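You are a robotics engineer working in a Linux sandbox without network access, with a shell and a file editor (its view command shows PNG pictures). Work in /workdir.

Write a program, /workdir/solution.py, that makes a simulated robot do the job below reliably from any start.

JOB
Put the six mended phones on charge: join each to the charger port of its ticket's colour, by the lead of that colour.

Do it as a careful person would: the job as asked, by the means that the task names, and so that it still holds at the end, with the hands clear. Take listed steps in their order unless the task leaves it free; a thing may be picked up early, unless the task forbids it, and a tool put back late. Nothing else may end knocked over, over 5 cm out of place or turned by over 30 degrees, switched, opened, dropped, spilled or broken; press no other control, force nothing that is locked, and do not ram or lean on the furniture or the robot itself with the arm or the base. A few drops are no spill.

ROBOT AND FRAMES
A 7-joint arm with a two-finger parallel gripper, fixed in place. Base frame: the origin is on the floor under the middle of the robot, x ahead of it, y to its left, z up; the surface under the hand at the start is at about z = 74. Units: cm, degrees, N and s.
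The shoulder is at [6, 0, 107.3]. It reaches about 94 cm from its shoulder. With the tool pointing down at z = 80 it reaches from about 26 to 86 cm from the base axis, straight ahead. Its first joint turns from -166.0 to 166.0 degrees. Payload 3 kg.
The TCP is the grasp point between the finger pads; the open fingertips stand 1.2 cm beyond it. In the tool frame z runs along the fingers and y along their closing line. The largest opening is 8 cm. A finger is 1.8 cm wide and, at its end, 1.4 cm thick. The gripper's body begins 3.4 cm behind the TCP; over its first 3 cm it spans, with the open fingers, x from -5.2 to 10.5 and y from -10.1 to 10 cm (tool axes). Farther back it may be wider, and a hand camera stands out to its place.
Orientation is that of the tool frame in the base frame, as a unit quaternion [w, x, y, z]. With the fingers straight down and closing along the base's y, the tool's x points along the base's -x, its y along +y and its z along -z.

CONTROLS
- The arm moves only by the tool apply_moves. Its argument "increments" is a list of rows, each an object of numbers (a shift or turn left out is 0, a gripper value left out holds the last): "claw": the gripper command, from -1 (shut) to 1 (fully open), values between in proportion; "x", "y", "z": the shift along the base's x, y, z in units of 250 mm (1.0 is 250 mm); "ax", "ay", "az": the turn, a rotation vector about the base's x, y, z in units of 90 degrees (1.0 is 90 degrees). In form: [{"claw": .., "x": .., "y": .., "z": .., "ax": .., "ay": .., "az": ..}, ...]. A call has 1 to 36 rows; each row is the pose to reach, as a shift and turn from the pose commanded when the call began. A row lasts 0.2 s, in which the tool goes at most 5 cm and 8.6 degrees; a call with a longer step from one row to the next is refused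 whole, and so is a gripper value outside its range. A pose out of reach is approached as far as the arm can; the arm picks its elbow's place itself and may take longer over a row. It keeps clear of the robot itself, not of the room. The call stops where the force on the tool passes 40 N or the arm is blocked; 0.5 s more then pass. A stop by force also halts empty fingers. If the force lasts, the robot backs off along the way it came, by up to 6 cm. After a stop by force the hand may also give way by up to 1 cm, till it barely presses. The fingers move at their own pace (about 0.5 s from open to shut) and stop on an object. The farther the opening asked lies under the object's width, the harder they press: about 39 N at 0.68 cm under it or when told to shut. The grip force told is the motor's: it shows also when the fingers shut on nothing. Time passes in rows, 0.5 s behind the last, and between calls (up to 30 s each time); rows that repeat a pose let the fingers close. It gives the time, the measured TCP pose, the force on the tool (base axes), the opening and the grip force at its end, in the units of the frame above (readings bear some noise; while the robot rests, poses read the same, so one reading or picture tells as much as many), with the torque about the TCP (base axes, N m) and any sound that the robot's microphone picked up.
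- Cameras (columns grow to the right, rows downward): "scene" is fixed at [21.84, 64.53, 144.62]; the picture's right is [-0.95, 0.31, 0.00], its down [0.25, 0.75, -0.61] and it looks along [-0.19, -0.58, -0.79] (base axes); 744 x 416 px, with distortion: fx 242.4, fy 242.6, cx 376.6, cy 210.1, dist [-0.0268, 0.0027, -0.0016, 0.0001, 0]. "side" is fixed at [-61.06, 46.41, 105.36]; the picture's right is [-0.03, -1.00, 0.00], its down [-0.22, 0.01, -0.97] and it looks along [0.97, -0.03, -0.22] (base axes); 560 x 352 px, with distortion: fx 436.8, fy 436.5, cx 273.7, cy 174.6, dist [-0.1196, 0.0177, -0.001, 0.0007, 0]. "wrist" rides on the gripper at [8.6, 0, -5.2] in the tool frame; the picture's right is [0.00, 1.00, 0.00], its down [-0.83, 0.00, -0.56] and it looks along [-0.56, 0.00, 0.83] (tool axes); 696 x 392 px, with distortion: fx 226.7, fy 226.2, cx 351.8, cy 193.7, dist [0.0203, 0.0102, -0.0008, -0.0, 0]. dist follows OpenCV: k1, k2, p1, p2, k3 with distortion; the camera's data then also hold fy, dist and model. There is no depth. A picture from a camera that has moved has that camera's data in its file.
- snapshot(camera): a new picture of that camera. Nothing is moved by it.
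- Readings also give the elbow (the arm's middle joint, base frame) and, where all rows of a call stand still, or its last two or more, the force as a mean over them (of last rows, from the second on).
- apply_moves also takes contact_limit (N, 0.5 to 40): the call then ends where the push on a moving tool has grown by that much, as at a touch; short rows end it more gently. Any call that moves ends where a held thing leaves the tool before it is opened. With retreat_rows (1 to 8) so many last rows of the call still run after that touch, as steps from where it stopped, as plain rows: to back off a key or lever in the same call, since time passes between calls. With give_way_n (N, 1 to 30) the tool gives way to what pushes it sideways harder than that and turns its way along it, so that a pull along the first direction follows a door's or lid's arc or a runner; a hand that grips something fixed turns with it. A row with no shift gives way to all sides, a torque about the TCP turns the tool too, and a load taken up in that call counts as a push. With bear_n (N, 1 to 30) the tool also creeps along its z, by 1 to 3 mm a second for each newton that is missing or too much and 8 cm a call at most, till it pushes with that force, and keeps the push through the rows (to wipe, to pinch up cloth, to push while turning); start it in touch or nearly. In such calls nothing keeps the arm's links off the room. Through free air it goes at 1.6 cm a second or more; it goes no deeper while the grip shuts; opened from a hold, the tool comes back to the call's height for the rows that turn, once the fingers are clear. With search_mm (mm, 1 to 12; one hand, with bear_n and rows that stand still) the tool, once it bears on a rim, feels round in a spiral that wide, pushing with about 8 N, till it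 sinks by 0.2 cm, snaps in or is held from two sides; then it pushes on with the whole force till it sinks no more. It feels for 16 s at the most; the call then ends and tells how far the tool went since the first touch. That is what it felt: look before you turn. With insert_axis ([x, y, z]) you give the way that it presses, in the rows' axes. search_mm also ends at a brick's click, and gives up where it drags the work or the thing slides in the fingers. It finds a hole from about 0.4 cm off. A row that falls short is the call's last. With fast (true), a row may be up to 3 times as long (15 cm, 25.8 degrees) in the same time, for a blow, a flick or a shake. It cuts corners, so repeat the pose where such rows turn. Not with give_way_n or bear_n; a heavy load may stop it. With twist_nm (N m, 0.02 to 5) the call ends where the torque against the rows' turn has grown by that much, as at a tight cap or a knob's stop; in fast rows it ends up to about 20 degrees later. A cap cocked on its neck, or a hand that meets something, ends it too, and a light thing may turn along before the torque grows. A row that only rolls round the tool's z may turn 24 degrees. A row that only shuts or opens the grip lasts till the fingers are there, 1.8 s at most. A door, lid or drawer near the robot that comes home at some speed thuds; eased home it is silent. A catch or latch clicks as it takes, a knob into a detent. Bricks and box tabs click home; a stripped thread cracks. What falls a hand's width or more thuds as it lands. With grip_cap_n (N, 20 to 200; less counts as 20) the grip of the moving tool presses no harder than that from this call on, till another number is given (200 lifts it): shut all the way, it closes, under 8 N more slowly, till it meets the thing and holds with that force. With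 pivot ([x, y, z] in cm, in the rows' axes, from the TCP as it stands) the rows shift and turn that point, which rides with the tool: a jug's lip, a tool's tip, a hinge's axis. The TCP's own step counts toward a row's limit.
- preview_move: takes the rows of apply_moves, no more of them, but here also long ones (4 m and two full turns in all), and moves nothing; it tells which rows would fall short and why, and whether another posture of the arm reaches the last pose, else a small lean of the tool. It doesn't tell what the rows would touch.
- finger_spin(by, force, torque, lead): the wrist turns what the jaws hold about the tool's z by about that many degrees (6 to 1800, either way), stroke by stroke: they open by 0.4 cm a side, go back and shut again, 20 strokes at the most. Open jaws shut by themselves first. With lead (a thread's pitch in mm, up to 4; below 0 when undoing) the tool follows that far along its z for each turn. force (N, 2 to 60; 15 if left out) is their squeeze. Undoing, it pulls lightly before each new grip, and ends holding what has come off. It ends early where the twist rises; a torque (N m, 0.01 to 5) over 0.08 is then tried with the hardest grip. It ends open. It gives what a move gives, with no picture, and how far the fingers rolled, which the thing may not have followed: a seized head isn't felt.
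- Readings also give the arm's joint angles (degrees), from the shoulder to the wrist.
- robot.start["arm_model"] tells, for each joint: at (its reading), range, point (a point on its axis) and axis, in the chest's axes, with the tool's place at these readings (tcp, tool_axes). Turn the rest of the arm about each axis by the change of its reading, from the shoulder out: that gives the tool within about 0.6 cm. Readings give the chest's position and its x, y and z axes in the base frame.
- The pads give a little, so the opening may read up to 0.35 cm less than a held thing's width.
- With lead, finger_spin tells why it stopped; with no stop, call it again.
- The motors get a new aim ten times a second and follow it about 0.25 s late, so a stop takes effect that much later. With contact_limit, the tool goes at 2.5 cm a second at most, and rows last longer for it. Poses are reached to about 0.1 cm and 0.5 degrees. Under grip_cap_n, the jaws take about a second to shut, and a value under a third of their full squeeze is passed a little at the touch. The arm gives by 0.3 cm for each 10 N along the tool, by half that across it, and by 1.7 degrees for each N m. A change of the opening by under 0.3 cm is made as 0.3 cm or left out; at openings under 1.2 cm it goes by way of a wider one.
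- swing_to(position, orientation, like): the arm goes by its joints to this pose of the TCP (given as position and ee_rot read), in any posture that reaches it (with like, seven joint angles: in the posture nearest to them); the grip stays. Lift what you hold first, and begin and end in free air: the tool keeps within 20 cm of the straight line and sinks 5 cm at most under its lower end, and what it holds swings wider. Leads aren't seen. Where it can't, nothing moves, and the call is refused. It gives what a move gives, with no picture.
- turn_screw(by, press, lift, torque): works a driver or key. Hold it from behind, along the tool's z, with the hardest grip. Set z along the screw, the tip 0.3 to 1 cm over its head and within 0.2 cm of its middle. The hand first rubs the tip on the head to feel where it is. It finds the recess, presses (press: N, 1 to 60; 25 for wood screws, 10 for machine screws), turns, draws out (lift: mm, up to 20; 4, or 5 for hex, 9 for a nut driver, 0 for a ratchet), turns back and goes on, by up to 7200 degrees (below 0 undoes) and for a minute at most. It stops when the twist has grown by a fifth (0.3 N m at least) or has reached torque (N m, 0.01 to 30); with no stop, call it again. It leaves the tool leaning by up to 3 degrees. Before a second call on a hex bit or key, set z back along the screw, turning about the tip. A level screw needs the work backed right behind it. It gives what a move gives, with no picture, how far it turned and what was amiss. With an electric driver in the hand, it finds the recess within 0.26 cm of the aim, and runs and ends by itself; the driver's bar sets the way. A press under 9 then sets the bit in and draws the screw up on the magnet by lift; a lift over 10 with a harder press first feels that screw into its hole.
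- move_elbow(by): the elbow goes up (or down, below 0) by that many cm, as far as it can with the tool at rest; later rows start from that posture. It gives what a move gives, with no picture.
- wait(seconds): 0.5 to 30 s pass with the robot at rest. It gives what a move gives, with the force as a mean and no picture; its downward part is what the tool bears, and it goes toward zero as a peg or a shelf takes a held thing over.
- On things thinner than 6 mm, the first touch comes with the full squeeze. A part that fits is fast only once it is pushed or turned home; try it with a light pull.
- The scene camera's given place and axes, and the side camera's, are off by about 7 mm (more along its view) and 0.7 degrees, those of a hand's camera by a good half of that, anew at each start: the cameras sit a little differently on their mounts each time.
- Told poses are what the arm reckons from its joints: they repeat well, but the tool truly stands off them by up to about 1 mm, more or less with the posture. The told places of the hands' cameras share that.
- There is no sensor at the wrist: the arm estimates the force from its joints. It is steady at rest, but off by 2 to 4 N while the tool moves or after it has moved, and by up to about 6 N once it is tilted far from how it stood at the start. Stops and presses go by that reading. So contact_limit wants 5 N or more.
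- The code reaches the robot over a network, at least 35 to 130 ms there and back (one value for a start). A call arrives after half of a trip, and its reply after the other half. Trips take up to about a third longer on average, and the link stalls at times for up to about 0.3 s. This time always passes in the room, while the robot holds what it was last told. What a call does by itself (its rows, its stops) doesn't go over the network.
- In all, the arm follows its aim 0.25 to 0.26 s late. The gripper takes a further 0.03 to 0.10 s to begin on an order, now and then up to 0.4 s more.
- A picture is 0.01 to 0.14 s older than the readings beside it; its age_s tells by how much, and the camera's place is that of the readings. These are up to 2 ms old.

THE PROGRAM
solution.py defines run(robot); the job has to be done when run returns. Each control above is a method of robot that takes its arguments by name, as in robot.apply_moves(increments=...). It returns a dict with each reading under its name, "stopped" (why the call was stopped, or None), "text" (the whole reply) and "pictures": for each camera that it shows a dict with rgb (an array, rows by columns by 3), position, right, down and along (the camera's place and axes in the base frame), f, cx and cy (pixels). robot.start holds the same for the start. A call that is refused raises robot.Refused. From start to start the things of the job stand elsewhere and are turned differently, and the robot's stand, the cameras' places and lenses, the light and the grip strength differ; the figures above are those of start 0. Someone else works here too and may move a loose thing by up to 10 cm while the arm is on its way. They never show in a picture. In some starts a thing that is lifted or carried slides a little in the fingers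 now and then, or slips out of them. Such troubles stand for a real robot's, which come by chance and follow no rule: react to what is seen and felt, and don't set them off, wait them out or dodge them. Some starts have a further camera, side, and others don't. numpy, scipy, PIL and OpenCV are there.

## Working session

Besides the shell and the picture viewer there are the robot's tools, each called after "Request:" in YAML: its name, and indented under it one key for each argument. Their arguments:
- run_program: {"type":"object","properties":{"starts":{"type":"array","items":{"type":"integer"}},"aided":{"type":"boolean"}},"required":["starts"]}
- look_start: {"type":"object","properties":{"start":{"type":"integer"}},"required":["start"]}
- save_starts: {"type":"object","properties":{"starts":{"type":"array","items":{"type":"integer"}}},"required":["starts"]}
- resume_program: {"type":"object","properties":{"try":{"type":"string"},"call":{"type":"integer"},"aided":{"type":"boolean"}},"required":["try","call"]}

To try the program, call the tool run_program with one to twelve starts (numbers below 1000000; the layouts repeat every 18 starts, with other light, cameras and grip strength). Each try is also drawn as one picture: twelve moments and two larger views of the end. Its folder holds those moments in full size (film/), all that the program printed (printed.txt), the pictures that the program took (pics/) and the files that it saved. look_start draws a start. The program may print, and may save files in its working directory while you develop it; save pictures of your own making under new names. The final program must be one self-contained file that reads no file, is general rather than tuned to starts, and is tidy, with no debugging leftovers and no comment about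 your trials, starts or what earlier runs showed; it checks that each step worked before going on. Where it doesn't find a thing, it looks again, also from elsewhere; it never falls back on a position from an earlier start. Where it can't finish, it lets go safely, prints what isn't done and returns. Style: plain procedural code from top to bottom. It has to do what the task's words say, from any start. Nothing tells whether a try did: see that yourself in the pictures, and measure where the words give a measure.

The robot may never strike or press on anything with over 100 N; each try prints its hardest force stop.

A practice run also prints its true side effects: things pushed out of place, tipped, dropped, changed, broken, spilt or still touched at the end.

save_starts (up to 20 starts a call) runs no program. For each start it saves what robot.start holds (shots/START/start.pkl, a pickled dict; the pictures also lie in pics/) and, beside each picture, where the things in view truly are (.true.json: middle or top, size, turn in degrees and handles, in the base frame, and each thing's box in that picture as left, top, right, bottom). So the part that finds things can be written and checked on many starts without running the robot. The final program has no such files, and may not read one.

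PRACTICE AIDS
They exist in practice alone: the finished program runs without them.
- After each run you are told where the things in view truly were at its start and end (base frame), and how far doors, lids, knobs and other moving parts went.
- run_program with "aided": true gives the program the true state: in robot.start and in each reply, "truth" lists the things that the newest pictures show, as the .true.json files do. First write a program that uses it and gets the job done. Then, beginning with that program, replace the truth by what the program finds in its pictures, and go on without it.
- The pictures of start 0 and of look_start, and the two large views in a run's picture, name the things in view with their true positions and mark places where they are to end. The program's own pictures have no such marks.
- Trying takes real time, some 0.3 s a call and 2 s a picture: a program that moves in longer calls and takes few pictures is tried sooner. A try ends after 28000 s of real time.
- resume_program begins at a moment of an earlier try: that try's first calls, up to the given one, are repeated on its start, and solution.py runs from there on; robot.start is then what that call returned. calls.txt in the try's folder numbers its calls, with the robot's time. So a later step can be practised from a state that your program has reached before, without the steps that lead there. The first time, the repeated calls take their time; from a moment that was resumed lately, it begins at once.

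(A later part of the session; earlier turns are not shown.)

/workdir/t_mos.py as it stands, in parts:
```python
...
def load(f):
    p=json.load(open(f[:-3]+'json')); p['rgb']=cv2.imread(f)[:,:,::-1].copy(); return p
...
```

Request:
run_program:
  starts: [7002,7021,7040,7059,7078,7097,7116,7135,7154,7173,7192,7211]

```text
start 7002: the program ran to its end; ended at 1507 s after 1179 calls; force stops 0; side effects: none; picture: runs/059_start7002/film.png
truly, at the start (base frame, cm): yellow lead middle [13.6, 55.9, 74.2]; wide yellow plug middle [24.9, 61.3, 74.4], turned -77.0 degrees; slim yellow plug middle [26.0, 56.2, 74.3], turned -77.0 degrees; red lead middle [-4.4, 61.1, 74.3]; wide red plug middle [2.2, 71.4, 74.4], turned -41.0 degrees; slim red plug middle [6.0, 68.1, 74.3], turned -45.0 degrees; green lead middle [27.2, 32.8, 74.3]; wide green plug middle [37.1, 40.1, 74.5], turned -66.0 degrees; slim green plug middle [39.5, 35.2, 74.3], turned -65.0 degrees; purple lead middle [6.7, 62.3, 74.3]; wide purple plug middle [16.8, 69.3, 74.4], turned -65.0 degrees; slim purple plug middle [19.1, 64.6, 74.3], turned -65.0 degrees; orange lead middle [47.8, 19.9, 74.2]; wide orange plug middle [50.9, 31.9, 74.4], turned -27.0 degrees; slim orange plug middle [55.5, 29.6, 74.3], turned -27.0 degrees; blue lead middle [29.5, 38.5, 74.3]
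truly, at the end (base frame, cm): yellow lead middle [17.8, 63.1, 76.1]; wide yellow plug middle [34.4, 57.9, 76.4], turned -45.0 degrees; slim yellow plug middle [12.8, 79.6, 76.6], turned -45.0 degrees; red lead middle [16.9, 61.3, 75.1]; wide red plug middle [30.0, 62.2, 76.4], turned -46.0 degrees; slim red plug middle [18.9, 73.5, 76.6], turned -44.0 degrees; green lead middle [23.6, 54.3, 75.2]; wide green plug middle [36.6, 55.7, 76.4], turned -45.0 degrees; slim green plug middle [25.0, 67.4, 76.6], turned -43.0 degrees; purple lead middle [35.1, 40.3, 75.1]; wide purple plug middle [41.0, 51.2, 76.4], turned -42.0 degrees; slim purple plug middle [46.2, 46.2, 76.6], turned -45.0 degrees; orange lead middle [35.4, 43.3, 75.0]; wide orange plug middle [32.2, 60.0, 76.4], turned -45.0 degrees; slim orange plug middle [52.2, 40.1, 76.6], turned -47.0 degrees; blue lead middle [41.6, 36.7, 75.3]

start 7021: the program ran to its end; ended at 1526 s after 1172 calls; force stops 0; side effects: none; picture: runs/059_start7021/film.png
truly, at the start (base frame, cm): yellow lead middle [16.6, 45.6, 74.2]; wide yellow plug middle [27.2, 52.0, 74.4], turned -68.0 degrees; slim yellow plug middle [29.0, 47.1, 74.3], turned -72.0 degrees; red lead middle [1.9, 49.4, 74.1]; wide red plug middle [5.2, 61.2, 74.4], turned -26.0 degrees; slim red plug middle [9.9, 59.0, 74.3], turned -29.0 degrees; green lead middle [33.7, 26.9, 74.2]; wide green plug middle [42.1, 36.1, 74.4], turned -55.0 degrees; slim green plug middle [45.1, 31.8, 74.3], turned -55.0 degrees; purple lead middle [10.5, 51.0, 74.3]; wide purple plug middle [19.3, 59.8, 74.4], turned -51.0 degrees; slim purple plug middle [21.7, 55.9, 74.3], turned -57.0 degrees; orange lead middle [43.4, 25.8,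 74.2]; wide orange plug middle [51.4, 35.8, 74.4], turned -60.0 degrees; slim orange plug middle [54.0, 31.3, 74.3], turned -60.0 degrees; blue lead middle [34.1, 35.0, 74.2]
truly, at the end (base frame, cm): yellow lead middle [21.4, 59.5, 76.1]; wide yellow plug middle [37.9, 54.3, 76.4], turned -45.0 degrees; slim yellow plug middle [16.3, 76.1, 76.6], turned -45.0 degrees; red lead middle [20.7, 57.1, 75.2]; wide red plug middle [33.5, 58.7, 76.4], turned -45.0 degrees; slim red plug middle [22.4, 70.0, 76.6], turned -44.0 degrees; green lead middle [27.1, 50.7, 75.0]; wide green plug middle [40.1, 52.1, 76.3], turned -45.0 degrees; slim green plug middle [28.5, 63.9, 76.6], turned -45.0 degrees; purple lead middle [38.4, 36.9, 75.1]; wide purple plug middle [44.5, 47.7, 76.4], turned -43.0 degrees; slim purple plug middle [49.7, 42.7, 76.6], turned -46.0 degrees; orange lead middle [39.3, 39.3, 75.0]; wide orange plug middle [35.8, 56.5, 76.4], turned -44.0 degrees; slim orange plug middle [55.8, 36.6, 76.6], turned -46.0 degrees; blue lead middle [44.7, 33.7, 75.5]

start 7040: the program ran to its end; ended at 1645 s after 1319 calls; force stops 0; side effects: none; picture: runs/059_start7040/film.png
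truly, at the start (base frame, cm): yellow lead middle [19.7, 44.1, 74.3]; wide yellow plug middle [19.8, 56.5, 74.4], turned -13.0 degrees; slim yellow plug middle [24.9, 55.4, 74.3], turned -11.0 degrees; red lead middle [-4.8, 66.0, 74.4]; wide red plug middle [-1.6, 77.5, 74.4], turned -35.0 degrees; slim red plug middle [3.6, 75.8, 74.3], turned -31.0 degrees; green lead middle [30.0, 31.3, 74.2]; wide green plug middle [37.3, 41.4, 74.4], turned -48.0 degrees; slim green plug middle [40.7, 37.5, 74.3], turned -48.0 degrees; purple lead middle [-3.5, 61.4, 74.2]; wide purple plug middle [7.0, 68.6, 74.4], turned -67.0 degrees; slim purple plug middle [8.5, 63.6, 74.3], turned -65.0 degrees; orange lead middle [46.9, 16.1, 74.2]; wide orange plug middle [46.5, 28.6, 74.4], turned -10.0 degrees; slim orange plug middle [51.6, 27.6, 74.3], turned -10.0 degrees; blue lead middle [18.7, 41.5, 74.4]
truly, at the end (base frame, cm): yellow lead middle [10.8, 63.2, 76.1]; wide yellow plug middle [27.3, 57.9, 76.4], turned -45.0 degrees; slim yellow plug middle [5.7, 79.6, 76.6], turned -44.0 degrees; red lead middle [9.8, 61.3, 75.1]; wide red plug middle [22.9, 62.3, 76.4], turned -45.0 degrees; slim red plug middle [11.8, 73.5, 76.6], turned -44.0 degrees; green lead middle [16.5, 54.3, 75.3]; wide green plug middle [29.5, 55.7, 76.4], turned -45.0 degrees; slim green plug middle [17.9, 67.4, 76.6], turned -44.0 degrees; purple lead middle [28.7, 39.5, 75.1]; wide purple plug middle [34.0, 51.2, 76.4], turned -41.0 degrees; slim purple plug middle [39.1, 46.2, 76.6], turned -45.0 degrees; orange lead middle [28.3, 43.2, 75.0]; wide orange plug middle [25.1, 60.0, 76.4], turned -45.0 degrees; slim orange plug middle [45.2, 40.1, 76.6], turned -46.0 degrees; blue lead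 middle [34.7, 37.2, 75.6]

start 7059: the program ran to its end; ended at 1516 s after 1121 calls; force stops 0; side effects: none; picture: runs/059_start7059/film.png
truly, at the start (base frame, cm): yellow lead middle [12.6, 51.3, 74.2]; wide yellow plug middle [22.6, 59.4, 74.4], turned -59.0 degrees; slim yellow plug middle [24.0, 54.8, 74.3], turned -63.0 degrees; red lead middle [5.8, 63.0, 74.3]; wide red plug middle [5.7, 75.5, 74.4], turned -11.0 degrees; slim red plug middle [10.7, 74.4, 74.3], turned -12.0 degrees; green lead middle [34.5, 25.6, 74.2]; wide green plug middle [37.4, 37.6, 74.4], turned -26.0 degrees; slim green plug middle [42.1, 35.4, 74.3], turned -26.0 degrees; purple lead middle [8.3, 57.1, 74.3]; wide purple plug middle [15.5, 67.2, 74.4], turned -44.0 degrees; slim purple plug middle [19.0, 63.4, 74.3], turned -48.0 degrees; orange lead middle [42.9, 23.6, 74.2]; wide orange plug middle [47.9, 35.0, 74.4], turned -36.0 degrees; slim orange plug middle [52.1, 31.9, 74.3], turned -36.0 degrees; blue lead middle [20.4, 47.2, 74.2]
truly, at the end (base frame, cm): yellow lead middle [17.8, 63.1, 76.1]; wide yellow plug middle [34.4, 57.9, 76.4], turned -45.0 degrees; slim yellow plug middle [12.8, 79.6, 76.6], turned -44.0 degrees; red lead middle [17.0, 60.9, 75.1]; wide red plug middle [30.0, 62.3, 76.4], turned -46.0 degrees; slim red plug middle [18.9, 73.5, 76.6], turned -45.0 degrees; green lead middle [23.2, 54.6, 75.2]; wide green plug middle [36.5, 55.7, 76.4], turned -49.0 degrees; slim green plug middle [25.0, 67.4, 76.6], turned -44.0 degrees; purple lead middle [34.9, 40.4, 75.1]; wide purple plug middle [41.0, 51.2, 76.4], turned -42.0 degrees; slim purple plug middle [46.2, 46.2, 76.6], turned -45.0 degrees; orange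 lead middle [35.1, 43.4, 75.1]; wide orange plug middle [32.1, 60.0, 76.4], turned -47.0 degrees; slim orange plug middle [52.2, 40.2, 76.6], turned -46.0 degrees; blue lead middle [41.5, 36.8, 75.3]

start 7078: the program ran to its end; ended at 1471 s after 1187 calls; force stops 0; side effects: none; picture: runs/059_start7078/film.png
truly, at the start (base frame, cm): yellow lead middle [12.0, 52.0, 74.4]; wide yellow plug middle [22.6, 58.5, 74.4], turned -71.0 degrees; slim yellow plug middle [24.3, 53.7, 74.3], turned -72.0 degrees; red lead middle [-3.9, 57.8, 74.2]; wide red plug middle [-1.3, 70.0, 74.4], turned -24.0 degrees; slim red plug middle [3.4, 67.8, 74.3], turned -24.0 degrees; green lead middle [25.1, 33.8, 74.2]; wide green plug middle [35.5, 40.6, 74.4], turned -68.0 degrees; slim green plug middle [37.5, 35.3, 74.3], turned -64.0 degrees; purple lead middle [11.1, 53.8, 74.3]; wide purple plug middle [13.1, 66.4, 74.4], turned -25.0 degrees; slim purple plug middle [17.8, 63.8, 74.4], turned -19.0 degrees; orange lead middle [35.9, 32.2, 74.3]; wide orange plug middle [40.8, 42.5, 74.4], turned -50.0 degrees; slim orange plug middle [47.1, 39.8, 74.3], turned -49.0 degrees; blue lead middle [22.1, 47.8, 74.2]
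truly, at the end (base frame, cm): yellow lead middle [14.3, 66.6, 76.0]; wide yellow plug middle [30.9, 61.4, 76.4], turned -45.0 degrees; slim yellow plug middle [9.2, 83.1, 76.6], turned -44.0 degrees; red lead middle [13.7, 64.2, 75.1]; wide red plug middle [26.5, 65.8, 76.4], turned -46.0 degrees; slim red plug middle [15.3, 77.1, 76.6], turned -45.0 degrees; green lead middle [19.7, 58.0, 75.2]; wide green plug middle [33.0, 59.2, 76.4], turned -49.0 degrees; slim green plug middle [21.4, 70.9, 76.6], turned -44.0 degrees; purple lead middle [30.9, 47.6, 75.2]; wide purple plug middle [37.5, 54.7, 76.4], turned 137.0 degrees; slim purple plug middle [42.7, 49.7, 76.6], turned 134.0 degrees; orange lead middle [31.9, 46.6, 75.0]; wide orange plug middle [28.7, 63.5, 76.4], turned -42.0 degrees; slim orange plug middle [48.7, 43.7, 76.6], turned -47.0 degrees; blue lead middle [38.1, 40.2, 75.2]

start 7097: the program ran to its end; ended at 1425 s after 1096 calls; force stops 0; side effects: none; picture: runs/059_start7097/film.png
truly, at the start (base frame, cm): yellow lead middle [15.7, 47.5, 74.3]; wide yellow plug middle [25.9, 54.6, 74.4], turned -66.0 degrees; slim yellow plug middle [27.9, 49.9, 74.3], turned -67.0 degrees; red lead middle [-5.3, 60.4, 74.2]; wide red plug middle [3.3, 69.4, 74.4], turned -56.0 degrees; slim red plug middle [6.2, 65.1, 74.3], turned -56.0 degrees; green lead middle [26.6, 21.3, 74.2]; wide green plug middle [31.9, 32.6, 74.4], turned -36.0 degrees; slim green plug middle [35.9, 29.4, 74.3], turned -40.0 degrees; purple lead middle [11.8, 51.6, 74.3]; wide purple plug middle [13.4, 63.7, 74.4], turned -20.0 degrees; slim purple plug middle [18.3, 62.4, 74.3], turned -19.0 degrees; orange lead middle [43.1, 12.2,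 74.2]; wide orange plug middle [47.3, 23.9, 74.4], turned -32.0 degrees; slim orange plug middle [51.7, 21.1, 74.3], turned -32.0 degrees; blue lead middle [22.5, 31.0, 74.2]
truly, at the end (base frame, cm): yellow lead middle [13.9, 58.5, 75.6]; wide yellow plug middle [30.8, 54.3, 76.4], turned 134.0 degrees; slim yellow plug middle [9.3, 76.0, 76.6], turned 136.0 degrees; red lead middle [13.6, 57.2, 75.0]; wide red plug middle [26.5, 58.7, 76.4], turned -46.0 degrees; slim red plug middle [15.3, 70.0, 76.6], turned -45.0 degrees; green lead middle [20.0, 50.8, 75.3]; wide green plug middle [33.0, 52.1, 76.4], turned -48.0 degrees; slim green plug middle [21.4, 63.8, 76.6], turned -44.0 degrees; purple lead middle [32.6, 35.8, 75.1]; wide purple plug middle [37.5, 47.7, 76.4], turned -42.0 degrees; slim purple plug middle [42.6, 42.7, 76.6], turned -45.0 degrees; orange lead middle [31.8, 39.7, 75.1]; wide orange plug middle [28.7, 56.5, 76.5], turned -45.0 degrees; slim orange plug middle [48.7, 36.6, 76.6], turned -46.0 degrees; blue lead middle [38.0, 33.2, 75.4]

start 7116: the program ran to its end; ended at 1465 s after 1164 calls; force stops 0; side effects: none; picture: runs/059_start7116/film.png
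truly, at the start (base frame, cm): yellow lead middle [12.7, 41.2, 74.2]; wide yellow plug middle [17.8, 52.0, 74.4], turned -44.0 degrees; slim yellow plug middle [22.5, 49.4, 74.3], turned -39.0 degrees; red lead middle [-10.0, 65.6, 74.2]; wide red plug middle [1.3, 70.8, 74.4], turned -77.0 degrees; slim red plug middle [2.4, 65.7, 74.3], turned -77.0 degrees; green lead middle [29.8, 24.9, 74.2]; wide green plug middle [38.0, 34.2, 74.4], turned -54.0 degrees; slim green plug middle [41.1, 30.0, 74.3], turned -54.0 degrees; purple lead middle [3.1, 39.1, 74.0]; wide purple plug middle [11.1, 49.9, 74.4], turned -45.0 degrees; slim purple plug middle [14.2, 42.9, 74.4], turned -50.0 degrees; orange lead middle [32.4, 12.0, 74.1]; wide orange plug middle [37.8, 23.2, 74.4], turned -38.0 degrees; slim orange plug middle [41.9, 19.9, 74.3], turned -38.0 degrees; blue lead middle [19.4, 34.1, 74.2]
truly, at the end (base frame, cm): yellow lead middle [14.2, 59.4, 76.1]; wide yellow plug middle [30.9, 54.3, 76.4], turned -45.0 degrees; slim yellow plug middle [9.2, 76.1, 76.6], turned -45.0 degrees; red lead middle [13.5, 57.2, 75.1]; wide red plug middle [26.5, 58.7, 76.4], turned -46.0 degrees; slim red plug middle [15.4, 69.9, 76.6], turned -45.0 degrees; green lead middle [20.2, 50.5, 75.2]; wide green plug middle [33.1, 52.1, 76.5], turned -45.0 degrees; slim green plug middle [21.4, 63.9, 76.6], turned -44.0 degrees; purple lead middle [31.6, 36.6, 75.1]; wide purple plug middle [37.5, 47.7, 76.4], turned -43.0 degrees; slim purple plug middle [42.7, 42.7, 76.6], turned -45.0 degrees; orange lead middle [31.9, 39.7, 75.2]; wide orange plug middle [28.6, 56.5, 76.4], turned -47.0 degrees; slim orange plug middle [48.7, 36.6, 76.6], turned -45.0 degrees; blue lead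 middle [38.0, 33.3, 75.3]

start 7135: the program ran to its end; ended at 1428 s after 1206 calls; force stops 0; side effects: none; picture: runs/059_start7135/film.png
truly, at the start (base frame, cm): yellow lead middle [19.7, 51.7, 74.2]; wide yellow plug middle [20.1, 64.2, 74.4], turned -14.0 degrees; slim yellow plug middle [25.2, 62.8, 74.3], turned -14.0 degrees; red lead middle [-3.9, 54.3, 74.1]; wide red plug middle [2.1, 65.4, 74.4], turned -40.0 degrees; slim red plug middle [5.6, 61.9, 74.4], turned -38.0 degrees; green lead middle [28.2, 31.4, 74.2]; wide green plug middle [34.0, 42.2, 74.4], turned -48.0 degrees; slim green plug middle [38.3, 38.9, 74.3], turned -42.0 degrees; purple lead middle [6.0, 63.7, 74.2]; wide purple plug middle [13.0, 74.0, 74.4], turned -45.0 degrees; slim purple plug middle [16.5, 70.3, 74.3], turned -45.0 degrees; orange lead middle [34.0, 18.1, 74.1]; wide orange plug middle [38.7, 29.6, 74.4], turned -34.0 degrees; slim orange plug middle [43.0, 26.7, 74.3], turned -34.0 degrees; blue lead middle [29.8, 40.0, 74.3]
truly, at the end (base frame, cm): yellow lead middle [14.2, 66.5, 76.0]; wide yellow plug middle [30.9, 61.4, 76.4], turned -45.0 degrees; slim yellow plug middle [9.2, 83.1, 76.6], turned -44.0 degrees; red lead middle [13.6, 64.2, 75.2]; wide red plug middle [26.4, 65.8, 76.4], turned -46.0 degrees; slim red plug middle [15.3, 77.1, 76.6], turned -45.0 degrees; green lead middle [19.8, 58.6, 74.9]; wide green plug middle [33.1, 59.1, 76.3], turned -42.0 degrees; slim green plug middle [21.4, 71.0, 76.6], turned -44.0 degrees; purple lead middle [31.7, 43.6, 75.1]; wide purple plug middle [37.5, 54.7, 76.4], turned -43.0 degrees; slim purple plug middle [42.6, 49.7, 76.6], turned -45.0 degrees; orange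 lead middle [31.9, 46.9, 75.0]; wide orange plug middle [28.6, 63.6, 76.4], turned -48.0 degrees; slim orange plug middle [48.7, 43.7, 76.6], turned -46.0 degrees; blue lead middle [38.0, 40.3, 75.3]

start 7154: the program ran to its end; ended at 1410 s after 1248 calls; force stops 0; side effects: none; picture: runs/059_start7154/film.png
truly, at the start (base frame, cm): yellow lead middle [12.0, 53.9, 74.2]; wide yellow plug middle [22.8, 60.3, 74.4], turned -66.0 degrees; slim yellow plug middle [24.2, 55.2, 74.3], turned -68.0 degrees; red lead middle [0.5, 64.3, 74.2]; wide red plug middle [2.4, 76.6, 74.4], turned -21.0 degrees; slim red plug middle [7.3, 74.7, 74.3], turned -21.0 degrees; green lead middle [25.1, 32.1, 74.3]; wide green plug middle [30.7, 43.2, 74.4], turned -39.0 degrees; slim green plug middle [34.7, 39.9, 74.3], turned -39.0 degrees; purple lead middle [5.4, 55.0, 74.3]; wide purple plug middle [8.1, 68.6, 74.4], turned -19.0 degrees; slim purple plug middle [12.4, 63.4, 74.4], turned -14.0 degrees; orange lead middle [38.9, 23.1, 74.2]; wide orange plug middle [45.3, 33.8, 74.4], turned -43.0 degrees; slim orange plug middle [49.1, 30.2, 74.3], turned -43.0 degrees; blue lead middle [30.0, 40.7, 74.2]
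truly, at the end (base frame, cm): yellow lead middle [14.2, 66.5, 76.0]; wide yellow plug middle [30.8, 61.4, 76.4], turned -46.0 degrees; slim yellow plug middle [9.2, 83.1, 76.6], turned -44.0 degrees; red lead middle [13.5, 64.3, 75.1]; wide red plug middle [26.5, 65.8, 76.4], turned -45.0 degrees; slim red plug middle [15.3, 77.0, 76.6], turned -44.0 degrees; green lead middle [19.7, 58.6, 75.3]; wide green plug middle [33.0, 59.2, 76.3], turned -45.0 degrees; slim green plug middle [21.4, 70.9, 76.6], turned -44.0 degrees; purple lead middle [31.9, 43.4, 75.1]; wide purple plug middle [37.5, 54.7, 76.4], turned -42.0 degrees; slim purple plug middle [42.6, 49.7, 76.6], turned -45.0 degrees; orange lead middle [31.9, 46.8, 75.0]; wide orange plug middle [28.7, 63.6, 76.4], turned -45.0 degrees; slim orange plug middle [48.7, 43.7, 76.6], turned -46.0 degrees; blue lead middle [38.0, 40.3, 75.3]

start 7173: the program ran to its end; ended at 1455 s after 1162 calls; force stops 0; side effects: none; picture: runs/059_start7173/film.png
truly, at the start (base frame, cm): yellow lead middle [12.0, 41.5, 74.2]; wide yellow plug middle [22.2, 48.6, 74.4], turned -67.0 degrees; slim yellow plug middle [24.2, 43.8, 74.3], turned -67.0 degrees; red lead middle [-7.9, 66.8, 74.2]; wide red plug middle [2.9, 73.0, 74.4], turned -72.0 degrees; slim red plug middle [4.4, 68.0, 74.3], turned -72.0 degrees; green lead middle [30.2, 19.2, 74.4]; wide green plug middle [34.5, 31.3, 74.4], turned -33.0 degrees; slim green plug middle [39.2, 27.3, 74.3], turned -31.0 degrees; purple lead middle [1.2, 48.8, 74.2]; wide purple plug middle [7.8, 59.3, 74.4], turned -44.0 degrees; slim purple plug middle [11.5, 55.6, 74.3], turned -44.0 degrees; orange lead middle [30.8, 16.6, 74.3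]; wide orange plug middle [40.9, 23.8, 74.5], turned -59.0 degrees; slim orange plug middle [42.9, 19.0, 74.3], turned -63.0 degrees; blue lead middle [28.9, 31.6, 74.2]
truly, at the end (base frame, cm): yellow lead middle [14.2, 59.4, 76.1]; wide yellow plug middle [30.9, 54.3, 76.4], turned -45.0 degrees; slim yellow plug middle [9.3, 76.0, 76.6], turned -44.0 degrees; red lead middle [13.4, 57.3, 75.1]; wide red plug middle [26.5, 58.7, 76.4], turned -46.0 degrees; slim red plug middle [15.3, 70.0, 76.6], turned -45.0 degrees; green lead middle [19.7, 51.3, 75.2]; wide green plug middle [33.0, 52.1, 76.3], turned -45.0 degrees; slim green plug middle [21.4, 63.9, 76.6], turned -44.0 degrees; purple lead middle [32.5, 35.9, 75.1]; wide purple plug middle [37.5, 47.6, 76.4], turned -42.0 degrees; slim purple plug middle [42.6, 42.7, 76.6], turned -45.0 degrees; orange lead middle [31.9, 39.8, 75.1]; wide orange plug middle [28.6, 56.5, 76.4], turned -47.0 degrees; slim orange plug middle [48.7, 36.6, 76.6], turned -45.0 degrees; blue lead middle [37.7, 33.9, 75.4]

start 7192: the program ran to its end; ended at 1404 s after 1046 calls; force stops 0; side effects: none; picture: runs/059_start7192/film.png
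truly, at the start (base frame, cm): yellow lead middle [38.2, 45.7, 74.3]; wide yellow plug middle [44.8, 56.1, 74.4], turned -41.0 degrees; slim yellow plug middle [48.5, 52.6, 74.3], turned -45.0 degrees; red lead middle [17.5, 59.7, 74.2]; wide red plug middle [24.3, 70.1, 74.4], turned -45.0 degrees; slim red plug middle [27.9, 66.4, 74.3], turned -45.0 degrees; green lead middle [48.2, 29.9, 74.2]; wide green plug middle [57.4, 38.1, 74.4], turned -60.0 degrees; slim green plug middle [60.0, 33.6, 74.3], turned -60.0 degrees; purple lead middle [32.7, 46.3, 74.3]; wide purple plug middle [33.2, 58.8, 74.4], turned -15.0 degrees; slim purple plug middle [37.9, 57.4, 74.4], turned -16.0 degrees; orange lead middle [56.3, 11.3, 74.2]; wide orange plug middle [57.5, 23.6, 74.4], turned -17.0 degrees; slim orange plug middle [62.4, 22.0, 74.3], turned -17.0 degrees; blue lead middle [37.9, 36.0, 74.2]
truly, at the end (base frame, cm): yellow lead middle [35.8, 59.5, 76.2]; wide yellow plug middle [52.1, 54.3, 76.4], turned -45.0 degrees; slim yellow plug middle [30.5, 76.0, 76.6], turned -44.0 degrees; red lead middle [34.6, 57.3, 75.1]; wide red plug middle [47.6, 58.7, 76.4], turned -48.0 degrees; slim red plug middle [36.5, 70.0, 76.6], turned -44.0 degrees; green lead middle [41.2, 50.9, 75.2]; wide green plug middle [54.2, 52.2, 76.4], turned -49.0 degrees; slim green plug middle [42.7, 63.8, 76.6], turned -43.0 degrees; purple lead middle [52.7, 36.8, 75.1]; wide purple plug middle [58.7, 47.6, 76.4], turned -41.0 degrees; slim purple plug middle [63.8, 42.7, 76.6], turned -45.0 degrees; orange lead middle [53.1, 39.7, 75.2]; wide orange plug middle [49.9, 56.5, 76.4], turned -45.0 degrees; slim orange plug middle [69.9, 36.6, 76.6], turned -46.0 degrees; blue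 lead middle [59.2, 33.3, 75.4]

start 7211: the program ran to its end; ended at 1466 s after 1198 calls; force stops 0; side effects: none; picture: runs/059_start7211/film.png
truly, at the start (base frame, cm): yellow lead middle [30.7, 44.0, 74.2]; wide yellow plug middle [32.9, 55.0, 74.4], turned -6.0 degrees; slim yellow plug middle [38.1, 54.5, 74.3], turned -6.0 degrees; red lead middle [6.3, 50.7, 74.0]; wide red plug middle [12.9, 61.2, 74.4], turned -44.0 degrees; slim red plug middle [16.6, 57.5, 74.3], turned -44.0 degrees; green lead middle [41.1, 24.4, 74.2]; wide green plug middle [45.8, 35.9, 74.4], turned -34.0 degrees; slim green plug middle [50.1, 32.9, 74.3], turned -34.0 degrees; purple lead middle [14.1, 57.4, 74.3]; wide purple plug middle [23.0, 66.6, 74.4], turned -68.0 degrees; slim purple plug middle [24.9, 61.7, 74.3], turned -68.0 degrees; orange lead middle [53.7, 21.1, 74.2]; wide orange plug middle [61.4, 30.8, 74.4], turned -51.0 degrees; slim orange plug middle [64.7, 26.7, 74.3], turned -51.0 degrees; blue lead middle [32.1, 35.9, 74.2]
truly, at the end (base frame, cm): yellow lead middle [25.2, 63.0, 76.2]; wide yellow plug middle [41.5, 57.8, 76.4], turned -46.0 degrees; slim yellow plug middle [19.9, 79.6, 76.6], turned -44.0 degrees; red lead middle [24.2, 60.8, 75.1]; wide red plug middle [37.1, 62.2, 76.4], turned -45.0 degrees; slim red plug middle [26.0, 73.5, 76.6], turned -45.0 degrees; green lead middle [30.6, 54.7, 75.0]; wide green plug middle [43.7, 55.7, 76.3], turned -45.0 degrees; slim green plug middle [32.0, 67.4, 76.6], turned -45.0 degrees; purple lead middle [45.7, 38.2, 75.0]; wide purple plug middle [48.1, 51.3, 76.3], turned -45.0 degrees; slim purple plug middle [53.3, 46.2, 76.6], turned -44.0 degrees;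 orange lead middle [42.5, 43.3, 75.0]; wide orange plug middle [39.2, 60.0, 76.4], turned -47.0 degrees; slim orange plug middle [59.3, 40.1, 76.6], turned -46.0 degrees; blue lead middle [48.5, 36.8, 75.3]
```

```bash
cd /workdir; for d in runs/059_*; do echo "$d: $(cat $d/printed.txt | head -3)"; done; python t_end.py '059_*'; cat t_end.py | tail -20
```

```text
runs/059_start7002: 
runs/059_start7021: 
runs/059_start7040: 
runs/059_start7059: 
runs/059_start7078: 
runs/059_start7097: 
runs/059_start7116: 
runs/059_start7135: 
runs/059_start7154: 
runs/059_start7173: 
runs/059_start7192: 
runs/059_start7211: 
start7002  Sy+00/+0 Sr-07/+1 Sg-06/+2 Wr+02/-0 Wo+04/+0 Wy+03/+0 Wg+05/+0 Wb+06/+1 Wp+10/+3 Sp-03/+0 So-09/-1 Sb-08/+1
start7021  Sy-12/+0 Sr-07/+1 Sg-07/+1 Wr+03/-0 Wo+08/+1 Wy+04/+0 Wg+10/+0 Wb+04/+0 Wp+08/+2 Sp-02/+0 So-10/-0 Sb-07/+1
start7040  Sy-07/+1 Sr-06/+1 Sg-08/+0 Wr+08/-0 Wo+02/+1 Wy+02/+0 Wg+06/+0 Wb+06/+1 Wp+08/+4 Sp-06/+1 So-09/-0 Sb-06/-0
start7059  Sy-09/+1 Sr-06/+1 Sg-05/+1 Wr+06/-1 Wo+09/-1 Wy+08/-0 Wg+10/-3 Wb+06/+1 Wp+08/+3 Sp-04/+1 So-07/-0 Sb-06/+1
start7078  Sy-07/-0 Sr-05/+1 Sg-06/+1 Wr-00/-0 Wo+09/+3 Wy+01/+0 Wg+08/-3 Wb+00/+1 Wp+04/+2 Sp-04/+1 So-10/-1 Sb-06/+1
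start7097  Sy-10/+1 Sr-09/+1 Sg-09/+1 Wr+08/-0 Wo+04/-0 Wy+03/-0 Wg+10/-3 Wb+07/+1 Wp+09/+3 Sp-04/+1 So-11/-0 Sb-08/-1
start7116  Sy-06/+1 Sr+04/+0 Sg-04/+1 Wr+01/-0 Wo+08/-1 Wy+03/+0 Wg+01/+0 Wb+02/+1 Wp+06/+3 Sp-03/+1 So-10/-0 Sb-06/+0
start7135  Sy-08/+0 Sr-05/+0 Sg-06/+1 Wr+06/-0 Wo+09/-2 Wy+01/+1 Wg+09/+4 Wb+05/+1 Wp+05/+3 Sp-05/+1 So-10/-0 Sb-07/-0
start7154  Sy+01/+1 Sr-07/+1 Sg-07/+1 Wr+06/-0 Wo+09/+0 Wy+07/-0 Wg+08/+0 Wb+06/+1 Wp+08/+3 Sp-04/+1 So-09/+0 Sb-07/-0
start7173  Sy-11/+1 Sr-10/+1 Sg-08/+1 Wr+08/-0 Wo+09/-1 Wy+03/+0 Wg+07/+1 Wb+05/+0 Wp+07/+3 Sp-06/+1 So-11/+0 Sb-08/+0
start7192  Sy-10/+1 Sr-07/+1 Sg-06/+1 Wr+09/-2 Wo+02/+1 Wy+07/+1 Wg+07/-3 Wb+02/+1 Wp+08/+4 Sp-03/+0 So-09/-1 Sb-07/+0
start7211  Sy-11/+1 Sr-08/+1 Sg-08/-0 Wr+06/+0 Wo+09/-1 Wy+07/-0 Wg+07/+1 Wb+05/+2 Wp+07/+1 Sp-06/+2 So-12/-0 Sb-06/-1
def load(f):
    p=json.load(open(f[:-3]+'json')); p['rgb']=cv2.imread(f)[:,:,::-1].copy(); return p
def view(f):
    p=load(f); v=F.digest(p); v['rgb']=p['rgb']; v['hand_in_base']=F.told_camera(p)@np.linalg.inv(F.state['told_mount']); return v
import pickle
mount=pickle.load(open('runs/037_start444/w010.pkl','rb'))['state']['told_mount']
F.needed_lean=lambda *a:3
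F.move=F.travel=lambda *a,**k:True; F.reachable=lambda o,off=np.eye(4):o; F.hand=lambda:F.pose([30,30,20])
rows=[]
for run in sorted(sum((glob.glob('runs/'+a) for a in sys.argv[1:]),[])):
    fs=pics(run); it=iter(fs[1:]); F.state.update(frame=F.pose([0,0,74.]),told_mount=mount,mount=mount,home=set())
    F.look=lambda:view(next(it)); F.survey_rack()
    F.state['home']={(c,k) for c in range(6) for k in F.PLUGS}
    V=[view(f) for f in fs[-12:]]; V.sort(key=lambda v:-F.hand_of(v)[1,3]); s=''; crops=[]
    for plug,v in zip(sorted(F.seated_plugs(),key=lambda p:-p['pose'][1,3]),V):
        F.look=lambda:v; o=F.sight_seat(plug)
        s+=f" {plug['kind'][0].upper()}{F.COLOURS[plug['colour']][0]}"+('??' if o is None else f"{-o[0,3]*100:+03.0f}/{F.angles(o)[0]:+.0f}")
        x,y=F.project(v,plug['pose'][:3,3]).astype(int); crops.append(cv2.resize(v['rgb'][y-20:y+20,x-42:x+28,::-1],None,fx=5,fy=5,interpolation=cv2.INTER_CUBIC))
    print(run[9:],s); rows.append((run,crops))
pickle.dump(rows,open('v/crops.pkl','wb'))
```

```bash
cd /workdir && cat t_mos.py; python - <<'EOF'
import pickle,cv2,numpy as np
rows=pickle.load(open('v/crops.pkl','rb'))
im=np.vstack([np.hstack([cv2.resize(c,None,fx=0.45,fy=0.45,interpolation=cv2.INTER_AREA) for c in r[1]]) for r in rows])
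cv2.imwrite('v/a.png',im); print(im.shape)
EOF
```

```text
import glob,cv2,json,sys,numpy as np,pickle
import final as F
def pics(run): return sorted(glob.glob(f'{run}/pics/*wrist.png'),key=lambda f:int(f.split('/')[-1].split('_')[0]))
def load(f):
    p=json.load(open(f[:-3]+'json')); p['rgb']=cv2.imread(f)[:,:,::-1].copy(); return p
def view(f):
    p=load(f); v=F.digest(p); v['rgb']=p['rgb']; v['hand_in_base']=F.told_camera(p)@np.linalg.inv(F.state['told_mount']); return v
mount=pickle.load(open('runs/037_start444/w010.pkl','rb'))['state']['told_mount']
F.needed_lean=lambda *a:3
F.move=F.travel=lambda *a,**k:True; F.reachable=lambda o,off=np.eye(4):o; F.hand=lambda:F.pose([30,30,20])
ims=[]
for run in sorted(sum((glob.glob('runs/'+a) for a in sys.argv[1:]),[])):
    fs=pics(run); it=iter(fs[1:]); F.state.update(frame=F.pose([0,0,74.]),told_mount=mount,mount=mount,home=set())
    F.look=lambda:view(next(it)); F.survey_rack()
    d={F.COLOURS[c][0]:round(float((F.socket_pose(c,'slim')-F.socket_pose(c,'wide'))[1,3]),1) for c in range(6)}
    print(run[9:],int(run.split('start')[1])%18,d)
    V=[view(f) for f in fs[-17:-12]]; V.sort(key=lambda v:F.hand_of(v)[1,3])
    xs,ys=np.arange(-26,4,0.125),np.arange(-40,40,0.125); im=np.zeros((len(xs),len(ys),3),np.uint8)
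    for v in V:
        y=F.hand_of(v)[1,3]-6; px=F.project(v,F.grid(xs,ys,1.0)).astype(np.float32); m=(ys>y-10)
        im[:,m]=cv2.remap(v['rgb'],px[...,0],px[...,1],cv2.INTER_LINEAR)[:,m,::-1]
    cv2.putText(im,run[9:],(5,18),0,.6,(255,0,255),2); ims.append(im)
while len(ims)%3: ims.append(ims[-1]*0)
cv2.imwrite('v/a.png',np.vstack([np.hstack(ims[i:i+3]) for i in range(0,len(ims),3)]))
(1080, 1896, 3)
```

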